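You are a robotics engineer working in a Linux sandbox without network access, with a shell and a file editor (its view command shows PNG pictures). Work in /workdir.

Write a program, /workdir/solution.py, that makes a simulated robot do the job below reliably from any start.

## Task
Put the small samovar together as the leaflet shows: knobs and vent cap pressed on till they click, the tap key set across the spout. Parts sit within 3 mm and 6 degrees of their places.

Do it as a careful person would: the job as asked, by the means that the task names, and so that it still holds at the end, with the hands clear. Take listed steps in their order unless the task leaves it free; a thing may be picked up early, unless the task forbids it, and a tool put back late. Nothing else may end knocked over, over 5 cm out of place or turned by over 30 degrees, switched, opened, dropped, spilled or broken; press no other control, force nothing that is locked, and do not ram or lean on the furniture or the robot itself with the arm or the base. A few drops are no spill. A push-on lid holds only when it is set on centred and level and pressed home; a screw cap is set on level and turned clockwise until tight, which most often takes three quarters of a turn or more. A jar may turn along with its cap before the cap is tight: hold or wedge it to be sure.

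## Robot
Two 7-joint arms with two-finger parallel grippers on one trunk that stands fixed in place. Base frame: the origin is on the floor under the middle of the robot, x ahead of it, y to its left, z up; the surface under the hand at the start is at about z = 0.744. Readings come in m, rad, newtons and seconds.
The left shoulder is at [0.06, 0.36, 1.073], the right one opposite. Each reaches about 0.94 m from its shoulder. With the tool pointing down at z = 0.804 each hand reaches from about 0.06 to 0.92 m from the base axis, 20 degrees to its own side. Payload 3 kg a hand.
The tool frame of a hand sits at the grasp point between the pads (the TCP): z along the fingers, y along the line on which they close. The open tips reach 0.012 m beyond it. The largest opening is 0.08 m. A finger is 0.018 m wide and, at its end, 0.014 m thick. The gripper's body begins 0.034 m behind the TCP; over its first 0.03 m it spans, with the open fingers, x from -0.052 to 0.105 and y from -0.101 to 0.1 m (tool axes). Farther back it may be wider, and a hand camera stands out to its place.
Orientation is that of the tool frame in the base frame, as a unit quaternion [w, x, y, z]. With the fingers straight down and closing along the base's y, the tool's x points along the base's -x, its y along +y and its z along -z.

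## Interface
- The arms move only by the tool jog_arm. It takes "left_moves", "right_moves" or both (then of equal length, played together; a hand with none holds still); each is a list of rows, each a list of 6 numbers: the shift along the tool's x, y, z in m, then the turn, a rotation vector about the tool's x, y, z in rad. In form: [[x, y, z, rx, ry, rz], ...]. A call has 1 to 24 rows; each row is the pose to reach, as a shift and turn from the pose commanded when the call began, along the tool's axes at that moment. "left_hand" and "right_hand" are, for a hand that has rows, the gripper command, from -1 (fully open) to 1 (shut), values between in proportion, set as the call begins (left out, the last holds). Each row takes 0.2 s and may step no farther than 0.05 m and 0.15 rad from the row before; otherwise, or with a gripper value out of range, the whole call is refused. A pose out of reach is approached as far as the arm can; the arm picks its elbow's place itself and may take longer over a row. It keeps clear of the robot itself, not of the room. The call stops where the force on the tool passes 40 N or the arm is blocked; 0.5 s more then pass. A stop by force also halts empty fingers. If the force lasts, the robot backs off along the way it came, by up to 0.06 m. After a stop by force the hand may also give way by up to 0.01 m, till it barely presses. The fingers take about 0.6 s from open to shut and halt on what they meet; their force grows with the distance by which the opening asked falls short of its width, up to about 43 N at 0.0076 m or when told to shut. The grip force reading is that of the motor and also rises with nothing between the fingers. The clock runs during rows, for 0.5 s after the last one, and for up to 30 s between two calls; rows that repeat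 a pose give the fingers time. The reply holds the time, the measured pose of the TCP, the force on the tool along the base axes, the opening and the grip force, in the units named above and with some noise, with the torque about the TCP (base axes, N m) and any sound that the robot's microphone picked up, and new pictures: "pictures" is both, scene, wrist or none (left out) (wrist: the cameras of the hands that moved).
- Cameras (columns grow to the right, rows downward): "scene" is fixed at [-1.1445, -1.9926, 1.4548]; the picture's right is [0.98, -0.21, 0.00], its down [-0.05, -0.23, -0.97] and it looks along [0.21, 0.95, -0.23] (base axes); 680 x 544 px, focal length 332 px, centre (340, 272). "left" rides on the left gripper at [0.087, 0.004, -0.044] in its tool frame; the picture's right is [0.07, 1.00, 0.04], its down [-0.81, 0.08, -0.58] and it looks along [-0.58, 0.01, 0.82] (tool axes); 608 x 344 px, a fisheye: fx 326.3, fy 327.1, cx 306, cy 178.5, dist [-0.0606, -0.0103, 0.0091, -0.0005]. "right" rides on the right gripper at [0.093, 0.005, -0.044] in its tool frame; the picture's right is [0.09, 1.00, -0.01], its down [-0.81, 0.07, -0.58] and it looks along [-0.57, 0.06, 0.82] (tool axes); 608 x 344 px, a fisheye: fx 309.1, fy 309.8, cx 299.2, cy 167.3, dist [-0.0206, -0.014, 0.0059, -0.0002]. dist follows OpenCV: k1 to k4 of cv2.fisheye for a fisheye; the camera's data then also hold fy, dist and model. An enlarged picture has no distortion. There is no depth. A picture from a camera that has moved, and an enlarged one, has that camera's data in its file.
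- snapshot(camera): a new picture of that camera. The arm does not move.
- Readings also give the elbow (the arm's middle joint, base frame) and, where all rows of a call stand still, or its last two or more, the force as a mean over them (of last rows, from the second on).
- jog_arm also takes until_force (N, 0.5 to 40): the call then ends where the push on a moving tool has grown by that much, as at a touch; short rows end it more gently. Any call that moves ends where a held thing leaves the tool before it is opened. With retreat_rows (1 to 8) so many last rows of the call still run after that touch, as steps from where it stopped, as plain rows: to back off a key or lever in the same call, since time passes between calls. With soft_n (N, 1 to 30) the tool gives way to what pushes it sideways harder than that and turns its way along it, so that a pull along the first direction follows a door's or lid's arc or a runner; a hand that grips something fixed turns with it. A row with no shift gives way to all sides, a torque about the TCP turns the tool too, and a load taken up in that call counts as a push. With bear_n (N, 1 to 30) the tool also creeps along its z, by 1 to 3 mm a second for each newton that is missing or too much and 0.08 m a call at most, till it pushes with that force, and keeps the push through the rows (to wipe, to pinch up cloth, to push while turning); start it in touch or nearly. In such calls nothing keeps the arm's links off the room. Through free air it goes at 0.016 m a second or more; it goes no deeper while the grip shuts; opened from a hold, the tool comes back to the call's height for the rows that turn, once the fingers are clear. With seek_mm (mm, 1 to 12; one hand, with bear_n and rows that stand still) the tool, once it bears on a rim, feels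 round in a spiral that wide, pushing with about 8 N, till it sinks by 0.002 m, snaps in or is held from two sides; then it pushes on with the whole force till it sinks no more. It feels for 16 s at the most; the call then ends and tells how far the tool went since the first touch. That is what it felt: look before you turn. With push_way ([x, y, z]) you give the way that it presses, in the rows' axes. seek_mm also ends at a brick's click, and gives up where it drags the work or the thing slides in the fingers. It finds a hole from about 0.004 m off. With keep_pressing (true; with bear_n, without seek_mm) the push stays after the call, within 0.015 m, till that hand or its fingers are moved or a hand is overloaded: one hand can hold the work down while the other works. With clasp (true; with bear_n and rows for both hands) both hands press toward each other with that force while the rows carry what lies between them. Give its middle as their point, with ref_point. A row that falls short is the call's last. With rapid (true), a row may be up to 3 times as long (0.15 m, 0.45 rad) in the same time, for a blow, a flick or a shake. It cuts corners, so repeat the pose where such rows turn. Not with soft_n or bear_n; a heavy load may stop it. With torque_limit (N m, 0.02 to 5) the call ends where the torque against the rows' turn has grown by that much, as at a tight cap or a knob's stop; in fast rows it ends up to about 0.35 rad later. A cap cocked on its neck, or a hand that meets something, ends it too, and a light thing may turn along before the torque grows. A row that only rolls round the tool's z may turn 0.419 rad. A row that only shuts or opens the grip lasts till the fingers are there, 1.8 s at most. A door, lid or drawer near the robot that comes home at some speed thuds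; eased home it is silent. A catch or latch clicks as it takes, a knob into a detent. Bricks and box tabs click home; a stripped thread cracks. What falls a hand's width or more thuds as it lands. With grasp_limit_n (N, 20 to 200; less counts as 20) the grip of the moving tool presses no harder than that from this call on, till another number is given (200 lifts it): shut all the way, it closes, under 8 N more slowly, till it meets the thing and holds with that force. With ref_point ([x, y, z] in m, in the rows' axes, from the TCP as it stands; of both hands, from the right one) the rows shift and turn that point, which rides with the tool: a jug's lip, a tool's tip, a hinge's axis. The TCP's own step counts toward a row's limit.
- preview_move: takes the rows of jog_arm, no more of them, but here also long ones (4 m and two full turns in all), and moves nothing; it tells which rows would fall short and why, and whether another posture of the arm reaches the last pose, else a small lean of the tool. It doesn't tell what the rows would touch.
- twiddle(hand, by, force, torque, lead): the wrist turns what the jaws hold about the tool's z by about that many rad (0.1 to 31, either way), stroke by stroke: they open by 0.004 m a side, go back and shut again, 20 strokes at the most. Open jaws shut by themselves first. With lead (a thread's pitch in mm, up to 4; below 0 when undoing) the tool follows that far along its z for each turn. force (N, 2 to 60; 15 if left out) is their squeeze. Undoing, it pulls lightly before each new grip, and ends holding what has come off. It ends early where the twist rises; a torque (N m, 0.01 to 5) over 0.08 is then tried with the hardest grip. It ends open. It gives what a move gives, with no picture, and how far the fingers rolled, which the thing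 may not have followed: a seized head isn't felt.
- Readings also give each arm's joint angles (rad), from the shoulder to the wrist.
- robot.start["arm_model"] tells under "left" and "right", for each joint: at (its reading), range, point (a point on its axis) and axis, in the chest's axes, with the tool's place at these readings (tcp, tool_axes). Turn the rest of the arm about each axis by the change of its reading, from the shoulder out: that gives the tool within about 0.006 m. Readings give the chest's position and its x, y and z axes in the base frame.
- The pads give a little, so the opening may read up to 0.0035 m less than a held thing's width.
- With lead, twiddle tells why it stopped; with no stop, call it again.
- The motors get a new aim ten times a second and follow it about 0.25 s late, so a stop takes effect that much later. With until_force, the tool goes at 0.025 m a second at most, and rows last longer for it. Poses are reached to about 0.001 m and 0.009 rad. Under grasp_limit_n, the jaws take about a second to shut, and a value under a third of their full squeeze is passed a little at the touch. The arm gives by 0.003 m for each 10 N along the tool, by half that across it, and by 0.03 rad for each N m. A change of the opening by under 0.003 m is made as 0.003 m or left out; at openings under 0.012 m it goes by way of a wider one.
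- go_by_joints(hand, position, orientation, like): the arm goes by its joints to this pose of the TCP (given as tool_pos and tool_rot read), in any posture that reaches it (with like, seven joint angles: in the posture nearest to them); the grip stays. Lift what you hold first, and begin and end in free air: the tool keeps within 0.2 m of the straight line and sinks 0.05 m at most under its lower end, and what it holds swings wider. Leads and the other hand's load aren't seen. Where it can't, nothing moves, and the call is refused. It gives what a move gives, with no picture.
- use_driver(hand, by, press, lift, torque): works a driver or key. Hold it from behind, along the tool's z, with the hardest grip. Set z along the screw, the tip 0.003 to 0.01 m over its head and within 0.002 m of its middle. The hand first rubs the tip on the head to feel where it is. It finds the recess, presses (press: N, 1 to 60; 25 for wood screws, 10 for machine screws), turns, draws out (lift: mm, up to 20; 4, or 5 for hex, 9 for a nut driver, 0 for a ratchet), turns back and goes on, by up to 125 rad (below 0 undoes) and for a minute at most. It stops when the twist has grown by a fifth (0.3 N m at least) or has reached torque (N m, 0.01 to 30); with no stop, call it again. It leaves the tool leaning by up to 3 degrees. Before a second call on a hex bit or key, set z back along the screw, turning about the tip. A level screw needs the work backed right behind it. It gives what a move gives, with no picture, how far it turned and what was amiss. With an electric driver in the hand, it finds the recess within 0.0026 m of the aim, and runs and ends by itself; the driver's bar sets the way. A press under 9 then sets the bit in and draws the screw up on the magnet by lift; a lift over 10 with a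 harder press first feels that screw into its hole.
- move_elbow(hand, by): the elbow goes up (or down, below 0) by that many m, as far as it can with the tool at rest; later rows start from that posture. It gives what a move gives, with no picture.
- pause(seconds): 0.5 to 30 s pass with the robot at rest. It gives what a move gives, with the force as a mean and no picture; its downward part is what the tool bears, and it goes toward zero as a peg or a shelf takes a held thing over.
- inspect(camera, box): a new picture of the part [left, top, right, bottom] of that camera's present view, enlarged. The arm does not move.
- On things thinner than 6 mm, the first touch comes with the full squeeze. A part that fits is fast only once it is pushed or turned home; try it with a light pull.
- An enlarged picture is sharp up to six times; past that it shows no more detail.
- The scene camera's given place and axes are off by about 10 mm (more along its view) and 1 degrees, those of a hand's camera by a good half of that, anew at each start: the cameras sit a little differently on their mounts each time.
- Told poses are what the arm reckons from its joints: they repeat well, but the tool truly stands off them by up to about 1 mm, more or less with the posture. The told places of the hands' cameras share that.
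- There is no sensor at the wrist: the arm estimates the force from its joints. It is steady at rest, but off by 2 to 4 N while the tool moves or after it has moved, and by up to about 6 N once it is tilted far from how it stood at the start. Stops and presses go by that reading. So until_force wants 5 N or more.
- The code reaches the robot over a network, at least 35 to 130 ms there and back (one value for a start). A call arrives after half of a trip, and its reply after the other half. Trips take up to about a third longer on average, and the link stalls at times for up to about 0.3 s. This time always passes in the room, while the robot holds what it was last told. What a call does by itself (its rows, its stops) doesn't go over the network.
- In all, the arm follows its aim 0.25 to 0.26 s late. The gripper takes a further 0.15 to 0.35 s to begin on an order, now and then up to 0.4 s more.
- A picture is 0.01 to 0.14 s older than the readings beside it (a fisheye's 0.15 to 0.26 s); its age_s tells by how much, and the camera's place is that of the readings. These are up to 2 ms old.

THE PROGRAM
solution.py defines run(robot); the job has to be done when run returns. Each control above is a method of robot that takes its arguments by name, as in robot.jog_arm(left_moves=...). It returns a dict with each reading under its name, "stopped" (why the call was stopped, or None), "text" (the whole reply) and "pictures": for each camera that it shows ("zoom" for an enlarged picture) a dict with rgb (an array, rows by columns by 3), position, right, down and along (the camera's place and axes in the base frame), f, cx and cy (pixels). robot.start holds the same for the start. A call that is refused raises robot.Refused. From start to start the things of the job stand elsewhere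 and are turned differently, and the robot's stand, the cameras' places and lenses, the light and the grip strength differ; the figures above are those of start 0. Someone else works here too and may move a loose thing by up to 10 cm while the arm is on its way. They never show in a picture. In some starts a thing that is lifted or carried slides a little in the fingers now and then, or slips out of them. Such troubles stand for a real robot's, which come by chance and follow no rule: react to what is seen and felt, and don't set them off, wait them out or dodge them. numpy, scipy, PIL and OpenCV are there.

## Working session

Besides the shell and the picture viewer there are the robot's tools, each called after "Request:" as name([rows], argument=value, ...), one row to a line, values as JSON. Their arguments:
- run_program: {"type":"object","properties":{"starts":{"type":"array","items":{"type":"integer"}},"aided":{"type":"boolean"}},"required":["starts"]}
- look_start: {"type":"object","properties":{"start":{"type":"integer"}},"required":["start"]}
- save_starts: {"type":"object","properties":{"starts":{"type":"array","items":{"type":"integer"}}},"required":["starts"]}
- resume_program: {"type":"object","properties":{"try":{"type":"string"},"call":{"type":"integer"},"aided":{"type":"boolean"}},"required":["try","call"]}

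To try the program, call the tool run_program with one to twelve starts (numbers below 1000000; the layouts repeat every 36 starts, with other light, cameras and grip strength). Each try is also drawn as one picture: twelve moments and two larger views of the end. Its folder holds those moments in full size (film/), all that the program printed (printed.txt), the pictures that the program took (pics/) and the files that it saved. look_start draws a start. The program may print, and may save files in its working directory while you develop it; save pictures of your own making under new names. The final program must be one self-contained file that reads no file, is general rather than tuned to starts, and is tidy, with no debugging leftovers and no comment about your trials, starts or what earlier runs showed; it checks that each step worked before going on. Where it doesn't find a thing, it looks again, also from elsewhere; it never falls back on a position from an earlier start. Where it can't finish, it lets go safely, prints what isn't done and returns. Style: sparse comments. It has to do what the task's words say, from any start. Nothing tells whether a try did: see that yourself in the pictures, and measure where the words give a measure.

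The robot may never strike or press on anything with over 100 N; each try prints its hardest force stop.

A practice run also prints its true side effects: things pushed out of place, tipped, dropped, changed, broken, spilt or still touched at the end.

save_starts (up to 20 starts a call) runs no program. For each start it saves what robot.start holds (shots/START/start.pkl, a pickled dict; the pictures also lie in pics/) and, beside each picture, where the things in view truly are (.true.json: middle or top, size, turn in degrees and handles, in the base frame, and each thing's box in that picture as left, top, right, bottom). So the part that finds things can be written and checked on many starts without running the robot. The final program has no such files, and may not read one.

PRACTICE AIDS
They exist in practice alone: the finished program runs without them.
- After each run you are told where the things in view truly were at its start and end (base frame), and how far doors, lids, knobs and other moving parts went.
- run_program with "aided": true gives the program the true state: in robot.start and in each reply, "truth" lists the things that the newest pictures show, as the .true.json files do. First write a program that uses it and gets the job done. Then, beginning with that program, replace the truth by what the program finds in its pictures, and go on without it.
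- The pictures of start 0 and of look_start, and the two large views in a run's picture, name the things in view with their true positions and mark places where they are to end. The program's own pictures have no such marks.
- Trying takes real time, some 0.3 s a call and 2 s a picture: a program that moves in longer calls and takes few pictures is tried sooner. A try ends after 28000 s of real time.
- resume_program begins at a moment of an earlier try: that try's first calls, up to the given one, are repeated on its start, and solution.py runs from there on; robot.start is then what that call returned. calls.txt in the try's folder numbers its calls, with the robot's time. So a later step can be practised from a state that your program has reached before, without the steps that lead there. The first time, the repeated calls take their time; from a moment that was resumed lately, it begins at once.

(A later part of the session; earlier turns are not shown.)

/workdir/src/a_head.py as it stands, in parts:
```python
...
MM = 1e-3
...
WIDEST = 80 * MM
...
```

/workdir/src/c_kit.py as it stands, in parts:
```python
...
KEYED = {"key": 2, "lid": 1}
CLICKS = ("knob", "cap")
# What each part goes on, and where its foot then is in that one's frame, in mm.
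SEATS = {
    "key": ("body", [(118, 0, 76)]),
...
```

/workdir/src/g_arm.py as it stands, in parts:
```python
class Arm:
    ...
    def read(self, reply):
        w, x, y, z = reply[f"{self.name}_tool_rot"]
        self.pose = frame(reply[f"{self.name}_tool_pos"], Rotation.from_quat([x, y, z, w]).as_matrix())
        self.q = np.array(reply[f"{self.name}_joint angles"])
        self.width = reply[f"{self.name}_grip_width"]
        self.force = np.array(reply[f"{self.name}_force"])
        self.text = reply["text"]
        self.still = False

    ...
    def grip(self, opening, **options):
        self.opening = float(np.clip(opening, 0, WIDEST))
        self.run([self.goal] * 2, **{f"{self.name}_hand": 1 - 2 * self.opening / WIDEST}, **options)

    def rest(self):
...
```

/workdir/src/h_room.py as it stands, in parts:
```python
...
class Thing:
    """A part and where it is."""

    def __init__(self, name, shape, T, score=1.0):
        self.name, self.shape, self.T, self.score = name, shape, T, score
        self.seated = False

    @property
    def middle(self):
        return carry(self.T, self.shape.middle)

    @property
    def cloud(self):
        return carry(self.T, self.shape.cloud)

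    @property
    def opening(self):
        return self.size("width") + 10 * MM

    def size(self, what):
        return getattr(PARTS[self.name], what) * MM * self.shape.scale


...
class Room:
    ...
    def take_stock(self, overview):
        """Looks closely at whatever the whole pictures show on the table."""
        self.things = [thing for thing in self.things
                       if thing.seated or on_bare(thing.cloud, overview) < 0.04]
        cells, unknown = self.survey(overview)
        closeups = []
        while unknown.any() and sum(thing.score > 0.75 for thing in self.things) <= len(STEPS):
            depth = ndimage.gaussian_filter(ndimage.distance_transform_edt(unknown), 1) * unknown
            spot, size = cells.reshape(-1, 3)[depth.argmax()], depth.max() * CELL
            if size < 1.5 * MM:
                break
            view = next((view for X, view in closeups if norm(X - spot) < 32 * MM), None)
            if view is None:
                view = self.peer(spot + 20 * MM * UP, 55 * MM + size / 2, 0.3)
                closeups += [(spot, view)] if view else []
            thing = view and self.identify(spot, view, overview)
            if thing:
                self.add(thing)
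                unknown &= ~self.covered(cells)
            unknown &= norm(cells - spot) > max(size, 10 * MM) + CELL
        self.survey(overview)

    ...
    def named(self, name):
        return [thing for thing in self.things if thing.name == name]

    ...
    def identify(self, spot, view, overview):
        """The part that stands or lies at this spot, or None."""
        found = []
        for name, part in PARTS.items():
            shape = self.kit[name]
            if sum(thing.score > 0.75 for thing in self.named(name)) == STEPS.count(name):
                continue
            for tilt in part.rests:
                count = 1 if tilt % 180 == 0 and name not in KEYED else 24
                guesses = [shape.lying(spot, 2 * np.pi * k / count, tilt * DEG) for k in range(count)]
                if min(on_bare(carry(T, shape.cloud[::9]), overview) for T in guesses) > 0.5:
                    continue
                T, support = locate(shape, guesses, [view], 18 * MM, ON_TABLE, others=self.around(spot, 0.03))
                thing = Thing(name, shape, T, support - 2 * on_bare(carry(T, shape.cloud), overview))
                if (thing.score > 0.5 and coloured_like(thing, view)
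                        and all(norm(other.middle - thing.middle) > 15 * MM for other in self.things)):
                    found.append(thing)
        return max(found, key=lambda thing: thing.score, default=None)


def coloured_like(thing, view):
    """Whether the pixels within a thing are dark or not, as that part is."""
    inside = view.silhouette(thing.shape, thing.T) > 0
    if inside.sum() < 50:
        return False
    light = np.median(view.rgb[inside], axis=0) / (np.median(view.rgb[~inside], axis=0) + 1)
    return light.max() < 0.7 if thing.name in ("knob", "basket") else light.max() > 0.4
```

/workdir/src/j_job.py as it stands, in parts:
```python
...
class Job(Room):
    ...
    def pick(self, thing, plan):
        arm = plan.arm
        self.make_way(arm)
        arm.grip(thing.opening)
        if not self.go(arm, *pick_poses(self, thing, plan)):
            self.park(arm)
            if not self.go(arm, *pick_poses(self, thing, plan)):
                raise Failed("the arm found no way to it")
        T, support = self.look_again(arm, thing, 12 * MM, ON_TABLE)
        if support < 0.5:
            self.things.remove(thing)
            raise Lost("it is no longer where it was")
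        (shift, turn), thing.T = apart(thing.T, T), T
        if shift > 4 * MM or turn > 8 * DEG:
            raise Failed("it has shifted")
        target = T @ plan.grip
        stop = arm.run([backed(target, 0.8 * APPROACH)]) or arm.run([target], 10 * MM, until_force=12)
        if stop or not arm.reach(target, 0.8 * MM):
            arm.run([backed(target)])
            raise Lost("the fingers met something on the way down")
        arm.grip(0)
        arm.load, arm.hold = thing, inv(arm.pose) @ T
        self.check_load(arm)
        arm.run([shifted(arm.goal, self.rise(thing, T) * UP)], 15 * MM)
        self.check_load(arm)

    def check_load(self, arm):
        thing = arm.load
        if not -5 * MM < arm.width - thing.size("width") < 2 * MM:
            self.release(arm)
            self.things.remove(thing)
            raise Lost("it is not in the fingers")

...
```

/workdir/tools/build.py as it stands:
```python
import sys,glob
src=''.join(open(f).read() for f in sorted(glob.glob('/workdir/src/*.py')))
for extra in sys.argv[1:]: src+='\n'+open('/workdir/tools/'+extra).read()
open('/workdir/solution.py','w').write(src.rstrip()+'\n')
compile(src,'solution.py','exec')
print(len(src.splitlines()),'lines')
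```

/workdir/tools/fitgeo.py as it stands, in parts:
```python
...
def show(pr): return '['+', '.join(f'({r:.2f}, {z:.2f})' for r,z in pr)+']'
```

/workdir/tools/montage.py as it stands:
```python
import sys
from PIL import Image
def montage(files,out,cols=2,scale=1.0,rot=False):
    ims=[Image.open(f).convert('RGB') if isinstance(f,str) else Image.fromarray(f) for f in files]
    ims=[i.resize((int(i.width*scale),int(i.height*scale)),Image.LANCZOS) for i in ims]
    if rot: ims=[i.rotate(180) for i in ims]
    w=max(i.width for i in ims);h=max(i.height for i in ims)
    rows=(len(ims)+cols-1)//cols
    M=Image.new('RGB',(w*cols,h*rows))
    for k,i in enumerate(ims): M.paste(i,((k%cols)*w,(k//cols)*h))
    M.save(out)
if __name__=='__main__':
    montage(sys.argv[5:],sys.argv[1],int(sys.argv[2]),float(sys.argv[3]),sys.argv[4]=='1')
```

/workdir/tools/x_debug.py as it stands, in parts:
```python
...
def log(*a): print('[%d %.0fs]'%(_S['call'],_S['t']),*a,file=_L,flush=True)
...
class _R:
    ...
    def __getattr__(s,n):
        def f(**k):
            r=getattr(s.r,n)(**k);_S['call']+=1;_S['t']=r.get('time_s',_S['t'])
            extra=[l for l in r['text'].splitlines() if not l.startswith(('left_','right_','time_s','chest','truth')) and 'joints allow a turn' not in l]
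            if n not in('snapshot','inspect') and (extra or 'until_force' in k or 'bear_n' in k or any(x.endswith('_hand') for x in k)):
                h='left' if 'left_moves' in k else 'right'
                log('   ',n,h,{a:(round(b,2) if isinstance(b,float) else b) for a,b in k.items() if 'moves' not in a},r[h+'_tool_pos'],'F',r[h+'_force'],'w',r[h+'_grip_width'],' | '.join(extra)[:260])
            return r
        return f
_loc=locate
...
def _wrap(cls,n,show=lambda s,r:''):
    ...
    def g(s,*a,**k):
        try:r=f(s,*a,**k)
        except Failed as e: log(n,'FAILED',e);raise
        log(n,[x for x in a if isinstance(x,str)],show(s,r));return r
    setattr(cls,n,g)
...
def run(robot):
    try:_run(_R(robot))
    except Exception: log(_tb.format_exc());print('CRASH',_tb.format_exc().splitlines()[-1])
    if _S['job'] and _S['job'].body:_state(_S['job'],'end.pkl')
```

```bash
cd /workdir && cut -c1-330 runs/012_start1/log.txt
```

```text
[59 92s] identify [] lid 0.84 [0.6359 0.4213 0.7644] tilt 0
[64 103s] identify [] crown 0.80 [ 0.7548 -0.3135  0.7813] tilt 0
[67 109s] identify [] None
[71 118s] identify [] damper 0.82 [0.4928 0.327  0.7623] tilt 0
[74 124s] identify [] basket 0.84 [0.4805 0.0706 0.7813] tilt 0
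[79 137s] identify [] knob 0.72 [ 0.7465 -0.1247  0.7587] tilt 90
[84 149s] identify [] cap 0.89 [0.7153 0.2609 0.7572] tilt 0
[88 158s] identify [] knob 0.78 [ 0.5136 -0.1734  0.7587] tilt 90
[91 162s] identify [] None
[92 162s] identify [] None
[93 162s] identify [] key 0.83 [ 0.6329 -0.1566  0.7776] tilt 0
[96 172s] identify [] None
[99 175s] identify [] None
[100 175s] identify [] None
[107 191s] identify [] None
[107 191s] identify [] None
[110 196s] identify [] None
[110 196s] identify [] None
[110 196s] identify [] None
[110 196s] take_stock [] body 1.00 lid 0.84 crown 0.80 damper 0.82 basket 0.84 knob 0.72 cap 0.89 knob 0.78 key 0.83
[110 196s]   plan key [ 0.6329 -0.1566  0.7776] -> [ 0.6511 -0.0076  0.8273] right cost 0.5 lean 20/20 0.3s
[113 206s]     jog_arm right {'right_hand': -0.09} [0.3299, -0.5599, 1.1199] F [0.0, -0.8, -0.5] w 0.044 
[117 213s]   fit001 pick key sup 0.78 d=[-0.4 -0.4 -0. ] r=[ 0.   0.  -0.1]
[119 216s]     jog_arm right {'until_force': 12} [0.6321, -0.1582, 0.7885] F [0.5, 1.0, 0.2] w 0.044 
[120 218s]     jog_arm right {'right_hand': 1.0} [0.632, -0.1582, 0.7885] F [0.4, 1.0, 0.2] w 0.0325 
[124 222s]   fit002 look_at_seat body sup 0.68 d=[0. 0. 0.] r=[ 0.  -0.   0.1]
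[125 222s]   fit003 look_at_load key sup 0.85 d=[ 0.1 -0.2 -0.1] r=[0.3 0.3 0. ]
[127 227s]     jog_arm right {'until_force': 7} [0.6502, -0.0077, 0.8666] F [2.3, -0.4, 0.1] w 0.0325 stopped in row 12 (right hand): the force on the tool changed by as much as was asked; the commanded pose now lies on the row's line, as far along as the tool got
[128 228s]     jog_arm right {'right_hand': -0.09} [0.6501, -0.0076, 0.8666] F [2.2, -0.3, 0.0] w 0.0435 
[131 230s]   fit004 insert key sup 0.76 d=[0.3 0.6 0. ] r=[0.  0.4 0.8]
[131 230s] fit ['key'] 
[131 230s]   plan basket [0.4805 0.0706 0.7813] -> [0.7507 0.0607 0.9216] left cost 0.6 lean 10/10 0.7s
[135 241s]     jog_arm left {'left_hand': -0.12} [0.3298, 0.5599, 1.1203] F [-0.7, 0.1, 1.2] w 0.0449 
[139 248s]   fit005 pick basket sup 0.85 d=[ 0.3 -0.3  0. ] r=[ 0.  0. -0.]
[141 251s]     jog_arm left {'until_force': 12} [0.4807, 0.0709, 0.8165] F [0.2, -1.0, -0.8] w 0.0449 
[142 253s]     jog_arm left {'left_hand': 1.0} [0.4809, 0.071, 0.8165] F [0.2, -1.1, -0.5] w 0.0337 
[146 260s]   fit006 look_at_seat body sup 0.84 d=[ 0.3 -0.1  0.2] r=[-0.   0.  -0.1]
[147 260s]   fit007 look_at_load basket sup 0.84 d=[-0.4  0.4  0.5] r=[-0.5  0.5  0. ]
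[151 266s]     jog_arm left {'until_force': 7} [0.7497, 0.0613, 0.9882] F [1.3, -0.9, -0.5] w 0.0336 stopped in row 17 (left hand): the force on the tool changed by as much as was asked; the commanded pose now lies on the row's line, as far along as the tool got
[152 268s]     jog_arm left {'left_hand': -0.12} [0.7497, 0.0613, 0.9881] F [1.3, -1.1, -0.6] w 0.0447 
[155 270s]   fit008 insert basket sup 0.87 d=[-1.1  0.5  0.2] r=[ 0.1  0.2 -0. ]
[155 270s] fit ['basket'] 
[155 270s]   plan lid [0.6359 0.4213 0.7644] -> [0.7509 0.0606 0.9258] left cost 2.2 lean 20/20 0.8s
[156 272s]     jog_arm left {'left_hand': -0.38} [0.7414, 0.0637, 1.0376] F [2.1, -0.8, 0.2] w 0.0546 
[159 277s]   fit009 pick lid sup 0.84 d=[ 0.  -0.1  0. ] r=[0. 0. 0.]
[161 280s]     jog_arm left {'until_force': 12} [0.6347, 0.4218, 0.7843] F [0.9, -0.3, 0.2] w 0.0546 
[163 282s]     jog_arm left {'left_hand': 1.0} [0.6356, 0.4222, 0.7842] F [0.4, 0.4, -0.1] w 0.0449 stops so far: 1, the hardest at 40 N | stopped in row 1 (left hand): the force on the tool passed its limit at 40 N (the readings are from after the stop); the commanded pose is now the measured one
[164 283s]     jog_arm left {} [0.6356, 0.4215, 0.8249] F [-0.2, 0.0, 0.2] w 0.0449 stops so far: 1, the hardest at 40 N
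[165 288s]     jog_arm left {} [0.75, 0.0599, 1.0201] F [-1.8, -1.5, 2.1] w 0.0449 stops so far: 1, the hardest at 40 N
[166 289s]     pause right {'seconds': 0.5} [0.3303, -0.56, 1.1203] F [2.3, 1.0, -0.2] w 0.0435 stops so far: 1, the hardest at 40 N
[167 289s]   fit010 look_at_seat body sup 0.83 d=[-0.1  0.3  0. ] r=[ 0. -0. -0.]
[168 289s]   fit011 look_at_load lid sup 0.11 d=[-7.6 -0.6 -4.3] r=[-1.3 10.1  0.1]
[169 290s]     jog_arm left {} [0.7501, 0.0602, 1.0118] F [-1.5, -2.5, 1.8] w 0.0449 stops so far: 1, the hardest at 40 N
[170 291s]     jog_arm left {} [0.7498, 0.061, 1.0131] F [-1.8, -2.4, 1.7] w 0.0449 stops so far: 1, the hardest at 40 N
[171 295s]     jog_arm left {'until_force': 7} [0.7493, 0.0612, 0.9549] F [0.0, -1.9, 1.2] w 0.0449 stops so far: 1, the hardest at 40 N
[172 296s]     jog_arm left {'left_hand': -0.38} [0.7493, 0.0612, 0.9549] F [0.1, -1.9, 1.1] w 0.055 stops so far: 1, the hardest at 40 N
[173 298s]     jog_arm left {} [0.7325, 0.0605, 1.0018] F [-1.0, -2.3, -1.2] w 0.055 stops so far: 1, the hardest at 40 N
[174 298s]     pause right {'seconds': 0.5} [0.3303, -0.5599, 1.1204] F [-0.2, 0.4, -0.8] w 0.0435 stops so far: 1, the hardest at 40 N
[175 298s]   fit012 insert lid sup 0.24 d=[ 0.5 -3.4 -3.4] r=[ 0.5  0.8 -0.3]
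[175 298s] fit ['lid'] 
[175 298s]   plan knob [ 0.7465 -0.1247  0.7587] -> [0.7784 0.0175 0.935 ] right cost 4.3 lean 25/66 0.7s
[175 298s]   plan knob [ 0.7465 -0.1247  0.7587] -> [0.7245 0.0972 0.9365] right cost 4.4 lean 25/64 0.8s
[175 298s]   plan knob [ 0.5136 -0.1734  0.7587] -> [0.7784 0.0175 0.935 ] right cost 4.1 lean 45/46 0.7s
[175 298s]   plan knob [ 0.5136 -0.1734  0.7587] -> [0.7245 0.0972 0.9365] right cost 4.1 lean 45/44 0.8s
[176 307s]     jog_arm left {} [0.3293, 0.5595, 1.1215] F [1.1, -2.1, -0.9] w 0.055 stops so far: 1, the hardest at 40 N
[177 308s]     jog_arm left {} [0.3306, 0.5595, 1.1196] F [1.0, -1.8, -0.4] w 0.055 stops so far: 1, the hardest at 40 N
[178 309s]     jog_arm right {'right_hand': 0.29} [0.3303, -0.5599, 1.1203] F [-0.2, 0.7, -2.0] w 0.0286 stops so far: 1, the hardest at 40 N
[179 314s]     jog_arm right {} [0.5032, -0.1342, 0.7992] F [0.8, -2.3, 0.4] w 0.0286 stops so far: 1, the hardest at 40 N
[180 315s]     jog_arm right {} [0.5058, -0.1328, 0.8009] F [1.7, -0.9, 0.8] w 0.0286 stops so far: 1, the hardest at 40 N
[181 316s]     pause right {'seconds': 0.5} [0.5056, -0.1328, 0.8008] F [1.8, -0.9, 0.9] w 0.0286 stops so far: 1, the hardest at 40 N
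[182 316s]   fit013 pick knob sup 0.00 d=[0. 0. 0.] r=[0. 0. 0.]
[182 316s] fit FAILED it is no longer where it was
[183 321s]     jog_arm right {} [0.3324, -0.5589, 1.1221] F [1.5, 0.0, -0.5] w 0.0286 stops so far: 1, the hardest at 40 N
[184 322s]     jog_arm right {} [0.33, -0.5603, 1.1192] F [2.0, -0.4, -0.9] w 0.0286 stops so far: 1, the hardest at 40 N
[185 323s]     jog_arm left {'left_hand': -1.0} [0.3305, 0.5597, 1.1196] F [1.9, -1.7, -0.9] w 0.0799 stops so far: 1, the hardest at 40 N
[186 326s]     jog_arm left {} [0.3803, 0.2094, 1.1484] F [0.8, -1.5, 0.9] w 0.0799 stops so far: 1, the hardest at 40 N
[187 327s]     jog_arm left {} [0.3805, 0.2107, 1.1506] F [1.1, -1.6, 1.2] w 0.0799 stops so far: 1, the hardest at 40 N
[188 328s]     pause right {'seconds': 0.5} [0.33, -0.5603, 1.1194] F [1.1, -1.9, -1.3] w 0.0286 stops so far: 1, the hardest at 40 N
[190 330s]     jog_arm left {} [0.6468, 0.0828, 1.15] F [0.4, -0.6, 1.1] w 0.0799 stops so far: 1, the hardest at 40 N
[191 331s]     pause right {'seconds': 0.5} [0.3297, -0.5603, 1.1191] F [2.5, 1.0, -0.3] w 0.0286 stops so far: 1, the hardest at 40 N
[193 334s]     jog_arm left {} [0.6402, 0.5006, 1.1505] F [0.6, -0.2, 0.2] w 0.0799 stops so far: 1, the hardest at 40 N
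[194 336s]     pause right {'seconds': 0.5} [0.3297, -0.5602, 1.1191] F [0.2, 0.8, -0.4] w 0.0286 stops so far: 1, the hardest at 40 N
[196 341s]     jog_arm left {} [0.3302, 0.5601, 1.1215] F [1.8, -1.1, 0.7] w 0.0799 stops so far: 1, the hardest at 40 N
[197 342s]     jog_arm left {} [0.3305, 0.5602, 1.1198] F [1.3, -0.7, 1.3] w 0.0799 stops so far: 1, the hardest at 40 N
[198 343s]     go_by_joints right {'hand': 'left', 'position': [0.33, 0.56, 1.12], 'orientation': [0.0, 0.0, 1.0, 0.0], 'like': [-0.5191179595188136, -0.711059148339059, -0.09918634709584453, 2.590678479124061, -0.06792049884084495, 1.2603048050020262, -0.5732156254360316]} [0.3297, -0.5601, 1.1191] F [0.7, -1.6, -0.3] w 0.0286 
[199 345s]     jog_arm right {'right_hand': -1.0} [0.3297, -0.5602, 1.1191] F [0.7, -1.6, -0.3] w 0.0798 stops so far: 1, the hardest at 40 N
[200 348s]     jog_arm right {} [0.378, -0.2098, 1.1486] F [0.6, -3.2, 0.4] w 0.0798 stops so far: 1, the hardest at 40 N
[201 348s]     jog_arm right {} [0.3806, -0.2103, 1.1497] F [-2.0, -0.5, -0.1] w 0.0798 stops so far: 1, the hardest at 40 N
[202 349s]     pause right {'seconds': 0.5} [0.3805, -0.2104, 1.1496] F [-2.0, -0.5, -0.1] w 0.0798 stops so far: 1, the hardest at 40 N
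[204 352s]     jog_arm right {} [0.6468, -0.0821, 1.1487] F [-1.0, -0.6, -0.7] w 0.0798 stops so far: 1, the hardest at 40 N
[205 353s]     jog_arm right {} [0.6455, -0.0819, 1.1508] F [1.4, 0.6, -0.6] w 0.0798 stops so far: 1, the hardest at 40 N
[206 353s]     jog_arm right {} [0.647, -0.0833, 1.1495] F [1.3, -1.4, 0.6] w 0.0798 stops so far: 1, the hardest at 40 N
[207 354s]     jog_arm right {} [0.6468, -0.0821, 1.1504] F [0.5, 0.0, 0.9] w 0.0798 stops so far: 1, the hardest at 40 N
[208 355s]     pause right {'seconds': 0.5} [0.6469, -0.0822, 1.1504] F [0.5, 0.0, 0.9] w 0.0798 stops so far: 1, the hardest at 40 N
[210 358s]     jog_arm right {} [0.6414, -0.5003, 1.1498] F [0.6, -1.7, -2.4] w 0.0798 stops so far: 1, the hardest at 40 N
[211 359s]     jog_arm right {} [0.6398, -0.4995, 1.1508] F [0.6, -0.1, 0.8] w 0.0798 stops so far: 1, the hardest at 40 N
[212 360s]     pause right {'seconds': 0.5} [0.6399, -0.4995, 1.1506] F [0.7, -0.1, 0.8] w 0.0798 stops so far: 1, the hardest at 40 N
[214 366s]     jog_arm right {} [0.3316, -0.5605, 1.1205] F [1.9, -1.0, 0.1] w 0.0798 stops so far: 1, the hardest at 40 N
[215 366s]     jog_arm right {} [0.33, -0.5595, 1.1207] F [0.3, -0.1, 0.0] w 0.0798 stops so far: 1, the hardest at 40 N
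[216 368s]     go_by_joints right {'hand': 'right', 'position': [0.33, -0.56, 1.12], 'orientation': [0.0, 0.0, 1.0, 0.0], 'like': [-0.5587267731945185, -0.7083455594182654, -0.06507831885786892, 2.590731091463498, -0.04448593717987396, 1.2585127984954154, -0.5948357507846088]} [0.3302, -0.5599, 1.1196] F [1.6, -0.8, 0.3] w 0.079
[217 371s]     jog_arm left {} [0.5603, 0.4773, 0.9648] F [-0.6, -2.4, 0.6] w 0.0799 stops so far: 1, the hardest at 40 N
[218 372s]     pause right {'seconds': 0.5} [0.3297, -0.56, 1.1198] F [2.1, 0.0, -0.5] w 0.0798 stops so far: 1, the hardest at 40 N
[219 372s] identify [] None
[220 375s]     jog_arm left {} [0.3295, 0.5602, 1.1206] F [1.0, -1.4, 1.2] w 0.0799 stops so far: 1, the hardest at 40 N
[221 378s]     jog_arm right {} [0.4888, -0.2667, 0.967] F [-0.7, 1.3, -0.4] w 0.0798 stops so far: 1, the hardest at 40 N
[222 379s]     pause right {'seconds': 0.5} [0.4889, -0.2671, 0.967] F [-0.6, 1.4, -0.4] w 0.0798 stops so far: 1, the hardest at 40 N
[223 379s] identify [] None
[224 379s] identify [] None
[225 379s] identify [] knob 0.66 [ 0.5474 -0.2484  0.7587] tilt 90
[226 379s] identify [] None
[227 384s]     jog_arm right {} [0.7634, -0.0798, 0.9333] F [0.0, 2.2, 0.2] w 0.0798 stops so far: 1, the hardest at 40 N
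[228 385s]     pause right {'seconds': 0.5} [0.7634, -0.0801, 0.9341] F [-0.2, -0.2, 0.8] w 0.0798 stops so far: 1, the hardest at 40 N
[229 385s] identify [] None
[229 385s] identify [] None
[230 392s]     jog_arm right {} [0.3297, -0.5598, 1.1199] F [0.9, -0.4, 0.4] w 0.0798 stops so far: 1, the hardest at 40 N
[231 393s]     jog_arm right {} [0.3296, -0.5598, 1.1199] F [1.0, -0.5, 0.2] w 0.0798 stops so far: 1, the hardest at 40 N
[232 395s]     jog_arm left {} [0.5921, 0.4561, 0.9651] F [-0.3, 0.1, 2.1] w 0.0799 stops so far: 1, the hardest at 40 N
[233 396s]     pause right {'seconds': 0.5} [0.3296, -0.5597, 1.1199] F [-0.1, 1.3, 0.0] w 0.0798 stops so far: 1, the hardest at 40 N
[234 396s] identify [] None
[235 400s]     jog_arm left {} [0.5965, 0.1179, 0.9654] F [-0.4, -1.4, 0.5] w 0.0799 stops so far: 1, the hardest at 40 N
[236 401s]     pause right {'seconds': 0.5} [0.3299, -0.5599, 1.1197] F [0.2, -1.4, 0.2] w 0.0798 stops so far: 1, the hardest at 40 N
[237 401s] identify [] None
[238 404s]     jog_arm left {} [0.6727, -0.0792, 0.9646] F [0.2, 0.1, 0.7] w 0.0799 stops so far: 1, the hardest at 40 N
[239 405s]     pause right {'seconds': 0.5} [0.3299, -0.56, 1.1197] F [-0.4, -0.6, -0.8] w 0.0798 stops so far: 1, the hardest at 40 N
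[240 405s] identify [] None
[240 405s] identify [] None
[241 410s]     jog_arm left {} [0.6754, 0.1677, 0.9656] F [-0.2, -2.7, -0.6] w 0.0799 stops so far: 1, the hardest at 40 N
[242 411s]     pause right {'seconds': 0.5} [0.3297, -0.56, 1.1197] F [0.4, -0.3, -0.4] w 0.0798 stops so far: 1, the hardest at 40 N
[243 411s] identify [] None
[244 414s]     jog_arm left {} [0.5406, 0.4754, 0.9651] F [-0.5, -0.9, 1.2] w 0.0799 stops so far: 1, the hardest at 40 N
[245 415s]     pause right {'seconds': 0.5} [0.3298, -0.5599, 1.1197] F [1.7, -0.2, -0.3] w 0.0798 stops so far: 1, the hardest at 40 N
[246 415s] identify [] None
[247 415s] identify [] None
[247 415s] identify [] None
[247 415s] identify [] None
[248 419s]     jog_arm left {} [0.5518, 0.3604, 0.9657] F [0.7, 0.2, 1.3] w 0.0799 stops so far: 1, the hardest at 40 N
[249 420s]     pause right {'seconds': 0.5} [0.3296, -0.5601, 1.1197] F [-0.4, -1.4, 1.6] w 0.0798 stops so far: 1, the hardest at 40 N
[250 420s] identify [] None
[250 420s] identify [] None
[250 420s] identify [] None
[251 423s]     jog_arm left {} [0.4925, 0.4566, 0.9657] F [0.7, -3.3, -0.3] w 0.0799 stops so far: 1, the hardest at 40 N
[252 424s]     pause right {'seconds': 0.5} [0.3297, -0.56, 1.1197] F [-0.1, -0.4, 1.4] w 0.0798 stops so far: 1, the hardest at 40 N
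[253 424s] identify [] None
[254 424s] identify [] None
[254 424s] identify [] None
[254 424s] identify [] None
[255 431s]     jog_arm left {} [0.7283, 0.5763, 1.0628] F [-0.5, -1.1, -0.3] w 0.0799 stops so far: 1, the hardest at 40 N
[256 434s]     jog_arm left {} [0.8343, 0.6104, 0.9683] F [0.3, -0.3, 0.6] w 0.0799 left hand out of reach, approached as far as the arm can: row 5 (row 5: the arm is stretched; short by 0.004 m and 0.0 rad) | stops so far: 1, the hardest at 40 N
[257 434s]     jog_arm left {} [0.8342, 0.6105, 0.967] F [0.0, -0.4, 0.7] w 0.0799 left hand out of reach, approached as far as the arm can: row 1 (row 1: the arm is stretched; short by 0.004 m and 0.0 rad) | stops so far: 1, the hardest at 40 N
[258 435s]     jog_arm left {} [0.8342, 0.6105, 0.967] F [0.0, -0.4, 0.8] w 0.0799 left hand out of reach, approached as far as the arm can: row 1 (row 1: the arm is stretched; short by 0.004 m and 0.0 rad) | stops so far: 1, the hardest at 40 N
[259 437s]     jog_arm left {} [0.8364, 0.6117, 0.9656] F [1.0, -0.7, 0.8] w 0.0799 stops so far: 1, the hardest at 40 N
[260 438s]     pause right {'seconds': 0.5} [0.3297, -0.56, 1.1197] F [0.2, -0.2, -0.1] w 0.0798 stops so far: 1, the hardest at 40 N
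[261 438s] identify [] None
[262 440s]     jog_arm left {'until_force': 15} [0.8364, 0.6116, 0.9657] F [0.9, -0.8, 0.8] w 0.0799 left hand out of reach, approached as far as the arm can: row 1 (row 1: the arm is stretched; short by 0.035 m and 0.0 rad) | stops so far: 1, the hardest at 40 N
[263 444s]     go_by_joints right {'hand': 'left', 'position': [0.33, 0.56, 1.12], 'orientation': [0.0, 0.0, 1.0, 0.0], 'like': [-0.5191179595188136, -0.711059148339059, -0.09918634709584453, 2.590678479124061, -0.06792049884084495, 1.2603048050020262, -0.5732156254360316]} [0.3298, -0.5599, 1.1197] F [-0.4, -0.6, -0.8] w 0.0798
[264 447s]     jog_arm right {} [0.7286, -0.4243, 0.9657] F [0.2, 0.2, 1.0] w 0.0798 stops so far: 1, the hardest at 40 N
[265 448s]     pause right {'seconds': 0.5} [0.7286, -0.4244, 0.9662] F [0.7, -0.4, 1.9] w 0.0798 stops so far: 1, the hardest at 40 N
[266 448s] identify [] None
[266 448s] take_stock [] body 1.00 lid 0.84 crown 0.80 damper 0.82 basket 0.84 knob 0.72 cap 0.89 key 0.83 knob 0.66
[266 448s]   plan knob [ 0.7465 -0.1247  0.7587] -> [0.7784 0.0175 0.935 ] right cost 4.3 lean 25/66 0.8s
[266 448s]   plan knob [ 0.7465 -0.1247  0.7587] -> [0.7245 0.0972 0.9365] right cost 4.4 lean 25/64 0.8s
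[266 448s]   plan knob [ 0.5474 -0.2484  0.7587] -> [0.7784 0.0175 0.935 ] right cost 8.8 lean 35/56 0.8s
[266 448s]   plan knob [ 0.5474 -0.2484  0.7587] -> [0.7245 0.0972 0.9365] right cost 8.8 lean 35/54 0.8s
[267 454s]     jog_arm right {'right_hand': 0.29} [0.7286, -0.4244, 0.9662] F [0.7, -0.4, 1.9] w 0.0284 stops so far: 1, the hardest at 40 N
[268 457s]     jog_arm right {} [0.722, -0.1315, 0.8104] F [2.0, 0.5, 0.9] w 0.0284 stops so far: 1, the hardest at 40 N
[269 458s]     pause right {'seconds': 0.5} [0.722, -0.1314, 0.8103] F [0.9, 1.5, 0.7] w 0.0284 stops so far: 1, the hardest at 40 N
[270 458s]   fit014 pick knob sup 0.80 d=[0.1 0.3 0. ] r=[ 0.  -0.   0.5]
[271 459s]     jog_arm right {} [0.7266, -0.1308, 0.8016] F [0.7, 1.3, 0.2] w 0.0284 stops so far: 1, the hardest at 40 N
[272 461s]     jog_arm right {'until_force': 12} [0.7425, -0.126, 0.7652] F [1.7, 1.1, 0.1] w 0.0284 stops so far: 1, the hardest at 40 N
[273 462s]     jog_arm right {'right_hand': 1.0} [0.7425, -0.1261, 0.7657] F [1.3, 0.1, -0.4] w 0.0176 stops so far: 1, the hardest at 40 N
[274 463s]     jog_arm right {} [0.7423, -0.1262, 0.8051] F [0.8, 1.4, -0.2] w 0.0176 stops so far: 1, the hardest at 40 N
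[275 468s]     jog_arm right {} [0.772, -0.0145, 0.9716] F [-2.4, 2.0, -1.7] w 0.0176 stops so far: 1, the hardest at 40 N
[276 470s]     jog_arm right {} [0.7789, 0.0103, 0.9714] F [-3.1, 1.4, -1.6] w 0.0176 stops so far: 1, the hardest at 40 N
[277 471s]     pause right {'seconds': 0.5} [0.779, 0.0103, 0.9716] F [-3.2, 1.4, -1.6] w 0.0176 stops so far: 1, the hardest at 40 N
[278 471s]   fit015 look_at_seat lid sup 0.23 d=[ 0.4 -0.2  0. ] r=[ 0.  0. -0.]
[278 471s] fit FAILED the lid is no longer where it was
[278 471s] Traceback (most recent call last):
  File "solution.py", line 1326, in assemble
    self.fit(name)
    ~~~~~~~~^^^^^^
  File "solution.py", line 1568, in g
    try:r=f(s,*a,**k)
          ~^^^^^^^^^^
  File "solution.py", line 1364, in fit
    return self.insert(plan.arm, plan.goal)
           ~~~~~~~~~~~^^^^^^^^^^^^^^^^^^^^^
  File "solution.py", line 1492, in insert
    goal = self.look_at_seat(arm, goal)
  File "solution.py", line 1483, in look_at_seat
    raise Lost(f"the {host.name} is no longer where it was")
<run_path>.Lost: the lid is no longer where it was

During handling of the above exception, another exception occurred:

Traceback (most recent call last):
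  File "solution.py", line 1583, in run
    try:_run(_R(robot))
        ~~~~^^^^^^^^^^^
  File "solution.py", line 1529, in run
    Job(robot).assemble()
    ~~~~~~~~~~~~~~~~~~~^^
  File "solution.py", line 1330, in assemble
    self.recover(isinstance(trouble, Lost), attempt)
    ~~~~~~~~~~~~^^^^^^^^^^^^^^^^^^^^^^^^^^^^^^^^^^^^
  File "solution.py", line 1337, in recover
    raise Failed("still holding")
<run_path>.Failed: still holding
```

View /workdir/runs/012_start1/film.png

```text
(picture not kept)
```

```bash
cd /workdir && python tools/montage.py view/a.png 4 0.55 0 runs/012_start1/fit00[1-9].jpg runs/012_start1/fit01[014].jpg; sed -n '160,165p' runs/012_start1/calls.txt | cut -c1-300; python -c "
from PIL import Image;print(Image.open('/workdir/runs/012_start1/fit001.jpg').size)"
```

```text
160 277.7 s jog_arm
161 279.8 s jog_arm
162 280.6 s jog_arm
163 281.6 s jog_arm
164 282.8 s jog_arm
165 287.6 s jog_arm
(608, 608)
```

View /workdir/view/a.png

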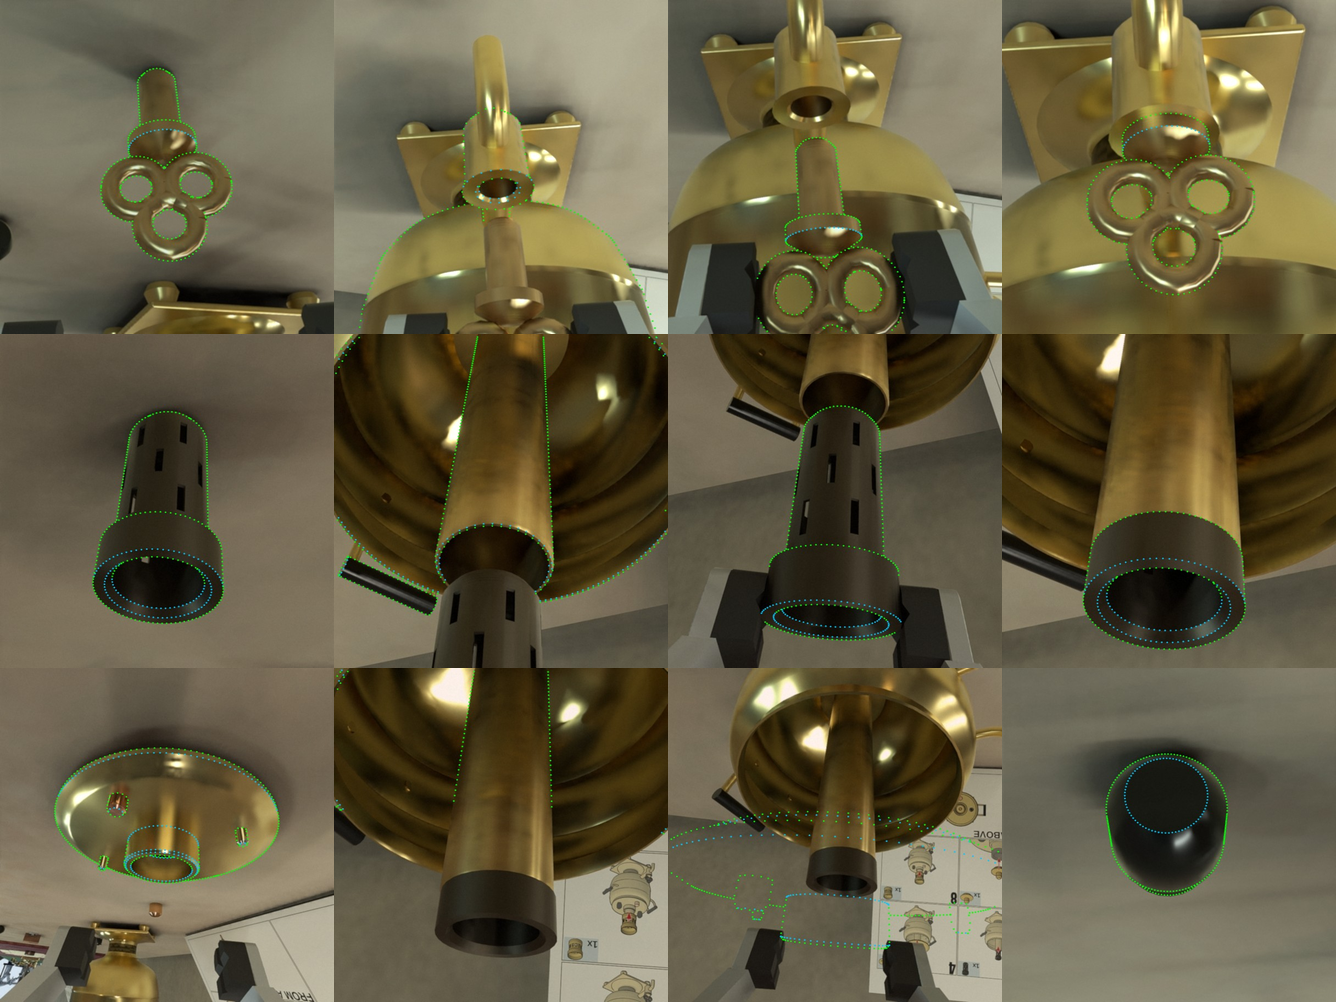

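```bash
cd /workdir && python - <<'E'
p='src/g_arm.py';s=open(p).read()
s=s.replace("""        self.run([self.goal] * 2, **{f"{self.name}_hand": 1 - 2 * self.opening / WIDEST}, **options)
""","""        options[f"{self.name}_hand"] = 1 - 2 * self.opening / WIDEST
        for _ in range(3):
            if not self.run([self.goal] * 2, **options):
                break
""")
s=s.replace("""        self.text = reply["text"]
""","""        self.squeeze = reply[f"{self.name}_gripper_force"]
        self.text = reply["text"]
""")
open(p,'w').write(s)
p='src/j_job.py';s=open(p).read()
s=s.replace("""        arm.grip(0)
""","""        arm.grip(0, grasp_limit_n=45)
""")
s=s.replace("""        if not -5 * MM < arm.width - thing.size("width") < 2 * MM:""","""        if arm.squeeze < 10 or not -5 * MM < arm.width - thing.size("width") < 2 * MM:""")
open(p,'w').write(s)
p='src/h_room.py';s=open(p).read()
s=s.replace("sum(thing.score > 0.75 for thing in self.things)","sum(thing.sure for thing in self.things)")
s=s.replace("sum(thing.score > 0.75 for thing in self.named(name))","sum(thing.sure for thing in self.named(name))")
s=s.replace("""    @property
    def middle(self):""","""    @property
    def sure(self):
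        return self.score > (0.62 if self.name in DARK else 0.75)

    @property
    def middle(self):""")
s=s.replace("""thing.name in ("knob", "basket")""","thing.name in DARK")
open(p,'w').write(s)
p='src/c_kit.py';s=open(p).read()
s=s.replace("""CLICKS = ("knob", "cap")
""","""CLICKS = ("knob", "cap")
DARK = ("knob", "basket")
""")
open(p,'w').write(s)
p='tools/x_debug.py';s=open(p).read()
a=s.index("            extra=[");b=s.index("            return r\n        return f")
s=s[:a]+"""            extra=[l for l in r['text'].splitlines() if not l.startswith(('left_','right_','time_s','chest','truth','stops so far')) and 'joints allow a turn' not in l]
            extra=[l.split('; the commanded')[0].replace('the force on the tool changed by as much as was asked','TOUCH').replace(' hand out of reach, approached as far as the arm can','SHORT') for l in extra]
            if n not in('snapshot','inspect') and (extra or n=='go_by_joints' or 'bear_n' in k or k.get('until_force',12)!=12 or 'grasp_limit_n' in k):
                h=k.get('hand','left' if 'left_moves' in k else 'right')
                log('   ',n[:3],h[0],' '.join('%s=%s'%(a[:5],b) for a,b in k.items() if a in('until_force','bear_n','seek_mm','grasp_limit_n','soft_n')),r[h+'_tool_pos'],'F',r[h+'_force'],'w',r[h+'_grip_width'],r[h+'_gripper_force'],' | '.join(extra)[:200])
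"""+s[b:]
s=s.replace("""        log(n,[x for x in a if isinstance(x,str)],show(s,r));return r""","""        if show(s,r) is not None:log(n,*[x for x in a if isinstance(x,str)],show(s,r))
        return r""")
open(p,'w').write(s)
E
python tools/build.py x_debug.py
```

```text
1596 lines
```

Request:
run_program(starts=[1,2,8], aided=true)

```text
start 1: the program ran to its end; ended at 458 s after 286 calls; force stops 0; side effects: none; picture: runs/013_start1/film.png
truly, at the start (base frame, m): trefoil tap key middle [0.633, -0.156, 0.777], turned 146.0 degrees; charcoal basket middle [0.481, 0.071, 0.781], turned -19.0 degrees; samovar lid ring middle [0.636, 0.422, 0.764], turned -124.0 degrees; chimney damper middle [0.493, 0.327, 0.762], turned 98.0 degrees; pierced crown middle [0.755, -0.313, 0.781], turned -123.0 degrees; black lid knob middle [0.747, -0.124, 0.759], turned -164.0 degrees; black lid knob middle [0.514, -0.173, 0.759], turned 102.0 degrees; copper vent cap middle [0.716, 0.262, 0.757], turned 27.0 degrees; samovar body middle [0.72, 0.04, 0.861], turned -55.0 degrees
truly, at the end (base frame, m): trefoil tap key middle [0.652, -0.007, 0.855], turned 125.0 degrees; charcoal basket middle [0.751, 0.061, 0.953], turned -14.0 degrees; samovar lid ring middle [0.752, 0.062, 0.941], turned -54.0 degrees; chimney damper middle [0.75, 0.061, 0.991], turned 72.0 degrees; pierced crown middle [0.753, 0.062, 0.971], turned -87.0 degrees; black lid knob middle [0.78, 0.023, 0.95], turned -85.0 degrees; black lid knob middle [0.723, 0.101, 0.95], turned 157.0 degrees; copper vent cap middle [0.713, 0.034, 0.947], turned 78.0 degrees; samovar body middle [0.72, 0.04, 0.861], turned -55.0 degrees; small samovar leaflet middle [0.931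, 0.353, 0.89], turned -83.0 degrees

start 2: the program ran to its end; ended at 780 s after 445 calls; force stops 0; side effects: sv knob1 is still touched; picture: runs/013_start2/film.png
truly, at the start (base frame, m): trefoil tap key middle [0.714, -0.233, 0.774], turned -89.0 degrees; charcoal basket middle [0.423, 0.017, 0.777], turned -121.0 degrees; samovar lid ring middle [0.654, 0.219, 0.761], turned -60.0 degrees; chimney damper middle [0.462, 0.205, 0.759], turned -7.0 degrees; pierced crown middle [0.874, -0.276, 0.777], turned -52.0 degrees; black lid knob middle [0.608, -0.259, 0.756], turned 122.0 degrees; black lid knob middle [0.393, -0.122, 0.756], turned -116.0 degrees; copper vent cap middle [0.677, 0.332, 0.755], turned -132.0 degrees; samovar body middle [0.696, -0.074, 0.852], turned -38.0 degrees
truly, at the end (base frame, m): trefoil tap key middle [0.648, -0.136, 0.846], turned -38.0 degrees; charcoal basket middle [0.717, -0.047, 0.938], turned -98.0 degrees; samovar lid ring middle [0.718, -0.047, 0.926], turned -38.0 degrees; chimney damper middle [0.462, 0.205, 0.759], turned -7.0 degrees; pierced crown middle [0.874, -0.276, 0.777], turned -52.0 degrees; black lid knob middle [0.677, -0.018, 0.953], turned 166.0 degrees; copper vent cap middle [0.677, 0.332, 0.755], turned -132.0 degrees; samovar body middle [0.696, -0.074, 0.852], turned -38.0 degrees; small samovar leaflet middle [0.877, 0.338, 0.884], turned -86.0 degrees
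lid: it is no longer where it was
lid: it is not in the fingers
lid: it is not in the fingers
knob: it would not go in
CRASH <run_path>.Failed: still holding

start 8: the program ran to its end; ended at 517 s after 308 calls; force stops 0; side effects: sv knob0 on the floor; sv knob1 is still touched; picture: runs/013_start8/film.png
truly, at the start (base frame, m): trefoil tap key middle [0.787, -0.193, 0.772], turned 51.0 degrees; charcoal basket middle [0.516, -0.044, 0.775], turned -102.0 degrees; samovar lid ring middle [0.696, 0.253, 0.758], turned -153.0 degrees; chimney damper middle [0.531, 0.173, 0.756], turned 134.0 degrees; pierced crown middle [0.882, -0.239, 0.775], turned -165.0 degrees; black lid knob middle [0.745, 0.376, 0.753], turned -123.0 degrees; black lid knob middle [0.609, -0.193, 0.753], turned 98.0 degrees; copper vent cap middle [0.551, -0.217, 0.751], turned -20.0 degrees; samovar body middle [0.664, 0.041, 0.856], turned -136.0 degrees
truly, at the end (base frame, m): trefoil tap key middle [0.605, 0.103, 0.851], turned 44.0 degrees; charcoal basket middle [0.69, 0.014, 0.95], turned -106.0 degrees; samovar lid ring middle [0.691, 0.014, 0.937], turned -137.0 degrees; chimney damper middle [0.531, 0.173, 0.756], turned 134.0 degrees; pierced crown middle [0.882, -0.239, 0.775], turned -165.0 degrees; black lid knob middle [0.654, -0.02, 0.969], turned -92.0 degrees; samovar body middle [0.664, 0.041, 0.856], turned -136.0 degrees
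lid: it is not in the fingers
knob: it is not in the fingers
knob: the lid is no longer where it was
CRASH <run_path>.Failed: still holding
```

```bash
cd /workdir && grep -v "identify\|plan " runs/013_start1/log.txt | sed -n '14,200p' | cut -c1-230
```

```text
[132 224s]   fit007 look_at_load basket sup 0.82 d=[-0.2  0.2  0.1] r=[0.2 0.1 0. ]
[136 231s]     jog l until=7 [0.7502, 0.0601, 0.989] F [0.8, 0.0, 1.5] w 0.0336 27.8 stopped in row 17 (left hand): TOUCH
[140 235s]   fit008 insert basket sup 0.86 d=[-0.8 -0.4  0.5] r=[ 0.1  0.2 -0. ]
[140 235s] fit basket 
[145 242s]   fit009 pick lid sup 0.81 d=[-0.1 -0.4 -0. ] r=[ 0.  -0.  -0.1]
[148 247s]     jog l grasp=45 [0.6354, 0.4215, 0.7832] F [2.0, -1.7, 1.0] w 0.0435 27.7 
[153 255s]   fit010 look_at_seat body sup 0.75 d=[-0.2  0.2  0. ] r=[ 0. -0. -0.]
[154 255s]   fit011 look_at_load lid sup 0.82 d=[-0.  -0.4 -0. ] r=[0. 0. 0.]
[158 262s]     jog l until=7 [0.7504, 0.0608, 0.9596] F [-0.2, -1.6, -2.3] w 0.0435 27.8 stopped in row 17 (left hand): TOUCH
[162 266s]   fit012 insert lid sup 0.78 d=[ 0.  -0.2 -0.1] r=[0.  0.1 0. ]
[162 266s] fit lid 
[170 284s]   fit013 pick knob sup 0.85 d=[ 0.8  0.4 -0. ] r=[-0.  -0.  -0.2]
[175 290s]     jog r grasp=45 [0.5132, -0.1678, 0.7652] F [2.1, -0.7, 1.5] w 0.0176 27.8 
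[181 300s]   fit014 look_at_seat lid sup 0.77 d=[-0.3  0.8 -0.1] r=[ 0.  -0.   0.4]
[182 300s]   fit015 look_at_load knob sup 0.87 d=[-0.4 -0.3  0.2] r=[-0.2 -0.   0. ]
[187 305s]     jog r until=7 [0.7175, 0.1038, 0.957] F [2.2, 1.0, 2.5] w 0.0176 28.1 stopped in row 9 (right hand): TOUCH
[188 310s]     jog r until=30 [0.7194, 0.1041, 0.954] F [-10.6, -6.1, 26.1] w 0.0176 27.8 heard: snap
[192 315s]   fit016 insert knob sup 0.89 d=[-0.4  1.2  0.3] r=[-0.1 -0.3  0. ]
[192 315s] fit knob 
[196 322s]   fit017 pick knob sup 0.83 d=[-0.5 -0.2  0. ] r=[ 0.  -0.   0.4]
[200 327s]     jog r grasp=45 [0.7422, -0.1264, 0.7658] F [1.4, -1.4, -0.6] w 0.0176 28.4 
[205 336s]   fit018 look_at_seat lid sup 0.73 d=[-0.5  0.3  0. ] r=[-0.  -0.   0.1]
[206 336s]   fit019 look_at_load knob sup 0.83 d=[-0.1 -0.2 -0. ] r=[-0.1 -1.1  0. ]
[209 340s]     jog r until=7 [0.7784, 0.0157, 0.9623] F [-4.1, 0.1, -1.2] w 0.0176 28.0 stopped in row 6 (right hand): TOUCH
[210 344s]     jog r until=30 [0.7786, 0.0164, 0.9535] F [-7.6, -8.7, 19.2] w 0.0176 27.6 heard: snap
[214 349s]   fit020 insert knob sup 0.92 d=[ 1.  -0.3  0.4] r=[-0.  -0.3 -0. ]
[214 349s] fit knob 
[217 357s]     go_ r  [0.3298, -0.5601, 1.1203] F [1.0, -0.1, 0.4] w 0.0286 0.1 
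[222 365s]   fit021 pick cap sup 0.88 d=[ 0.  -0.3  0. ] r=[-0.  0. -0.]
[226 371s]     jog l grasp=45 [0.7156, 0.261, 0.7663] F [-0.2, -1.0, 0.8] w 0.0165 28.4 
[231 378s]   fit022 look_at_seat lid sup 0.73 d=[ 1.1 -0.2 -0.1] r=[-0.   0.   0.3]
[232 378s]   fit023 look_at_load cap sup 0.79 d=[-1.2 -0.1  0.7] r=[ 0.3 -1.3  0. ]
[235 382s]     jog l until=7 [0.7126, 0.0336, 0.9617] F [-0.7, -1.2, -0.5] w 0.0165 28.0 stopped in row 6 (left hand): TOUCH
[236 386s]     jog l until=30 [0.7138, 0.0337, 0.9525] F [-7.1, 3.2, 19.0] w 0.0164 28.0 heard: snap
[240 391s]   fit024 insert cap sup 0.88 d=[ 0.7 -0.4  0.6] r=[-0.   0.1  0. ]
[240 391s] fit cap 
[246 399s]   fit025 pick damper sup 0.91 d=[ 0.1  0.  -0. ] r=[0. 0. 0.]
[250 404s]     jog l grasp=45 [0.4929, 0.3271, 0.7752] F [1.8, -2.0, 0.5] w 0.0125 28.2 
[255 412s]   fit026 look_at_seat basket sup 0.88 d=[ 0.   0.1 -0.1] r=[-0.  0.  0.]
[256 412s]   fit027 look_at_load damper sup 0.81 d=[ 0.6 -0.1  0. ] r=[-0.2 -0.1  0. ]
[259 416s]     jog l until=7 [0.7499, 0.0601, 1.0038] F [1.1, 0.4, 1.8] w 0.0125 27.6 stopped in row 9 (left hand): TOUCH
[263 420s]   fit028 insert damper sup 0.91 d=[-0.3 -0.1  0. ] r=[-0.2 -0.2  0. ]
[263 420s] fit damper 
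[270 435s]   fit029 pick crown sup 0.80 d=[ 0.2 -0.5  0. ] r=[-0.  0. -0.]
[273 440s]     jog r grasp=45 [0.7532, -0.3138, 0.8086] F [2.4, 0.0, -0.4] w 0.0591 27.9 
[278 448s]   fit030 look_at_seat lid sup 0.83 d=[1.2 0.1 0.1] r=[ 0. -0. -0.]
[279 448s]   fit031 look_at_load crown sup 0.83 d=[-0.3 -0.7 -0. ] r=[-0.1  0.2  0. ]
[282 454s]     jog r until=7 [0.7514, 0.0611, 0.9984] F [1.0, 2.2, 2.4] w 0.0591 27.9 stopped in row 20 (right hand): TOUCH
[286 458s]   fit032 insert crown sup 0.80 d=[ 0.7 -0.3  0.1] r=[ 0. -0. -0.]
[286 458s] fit crown 
```

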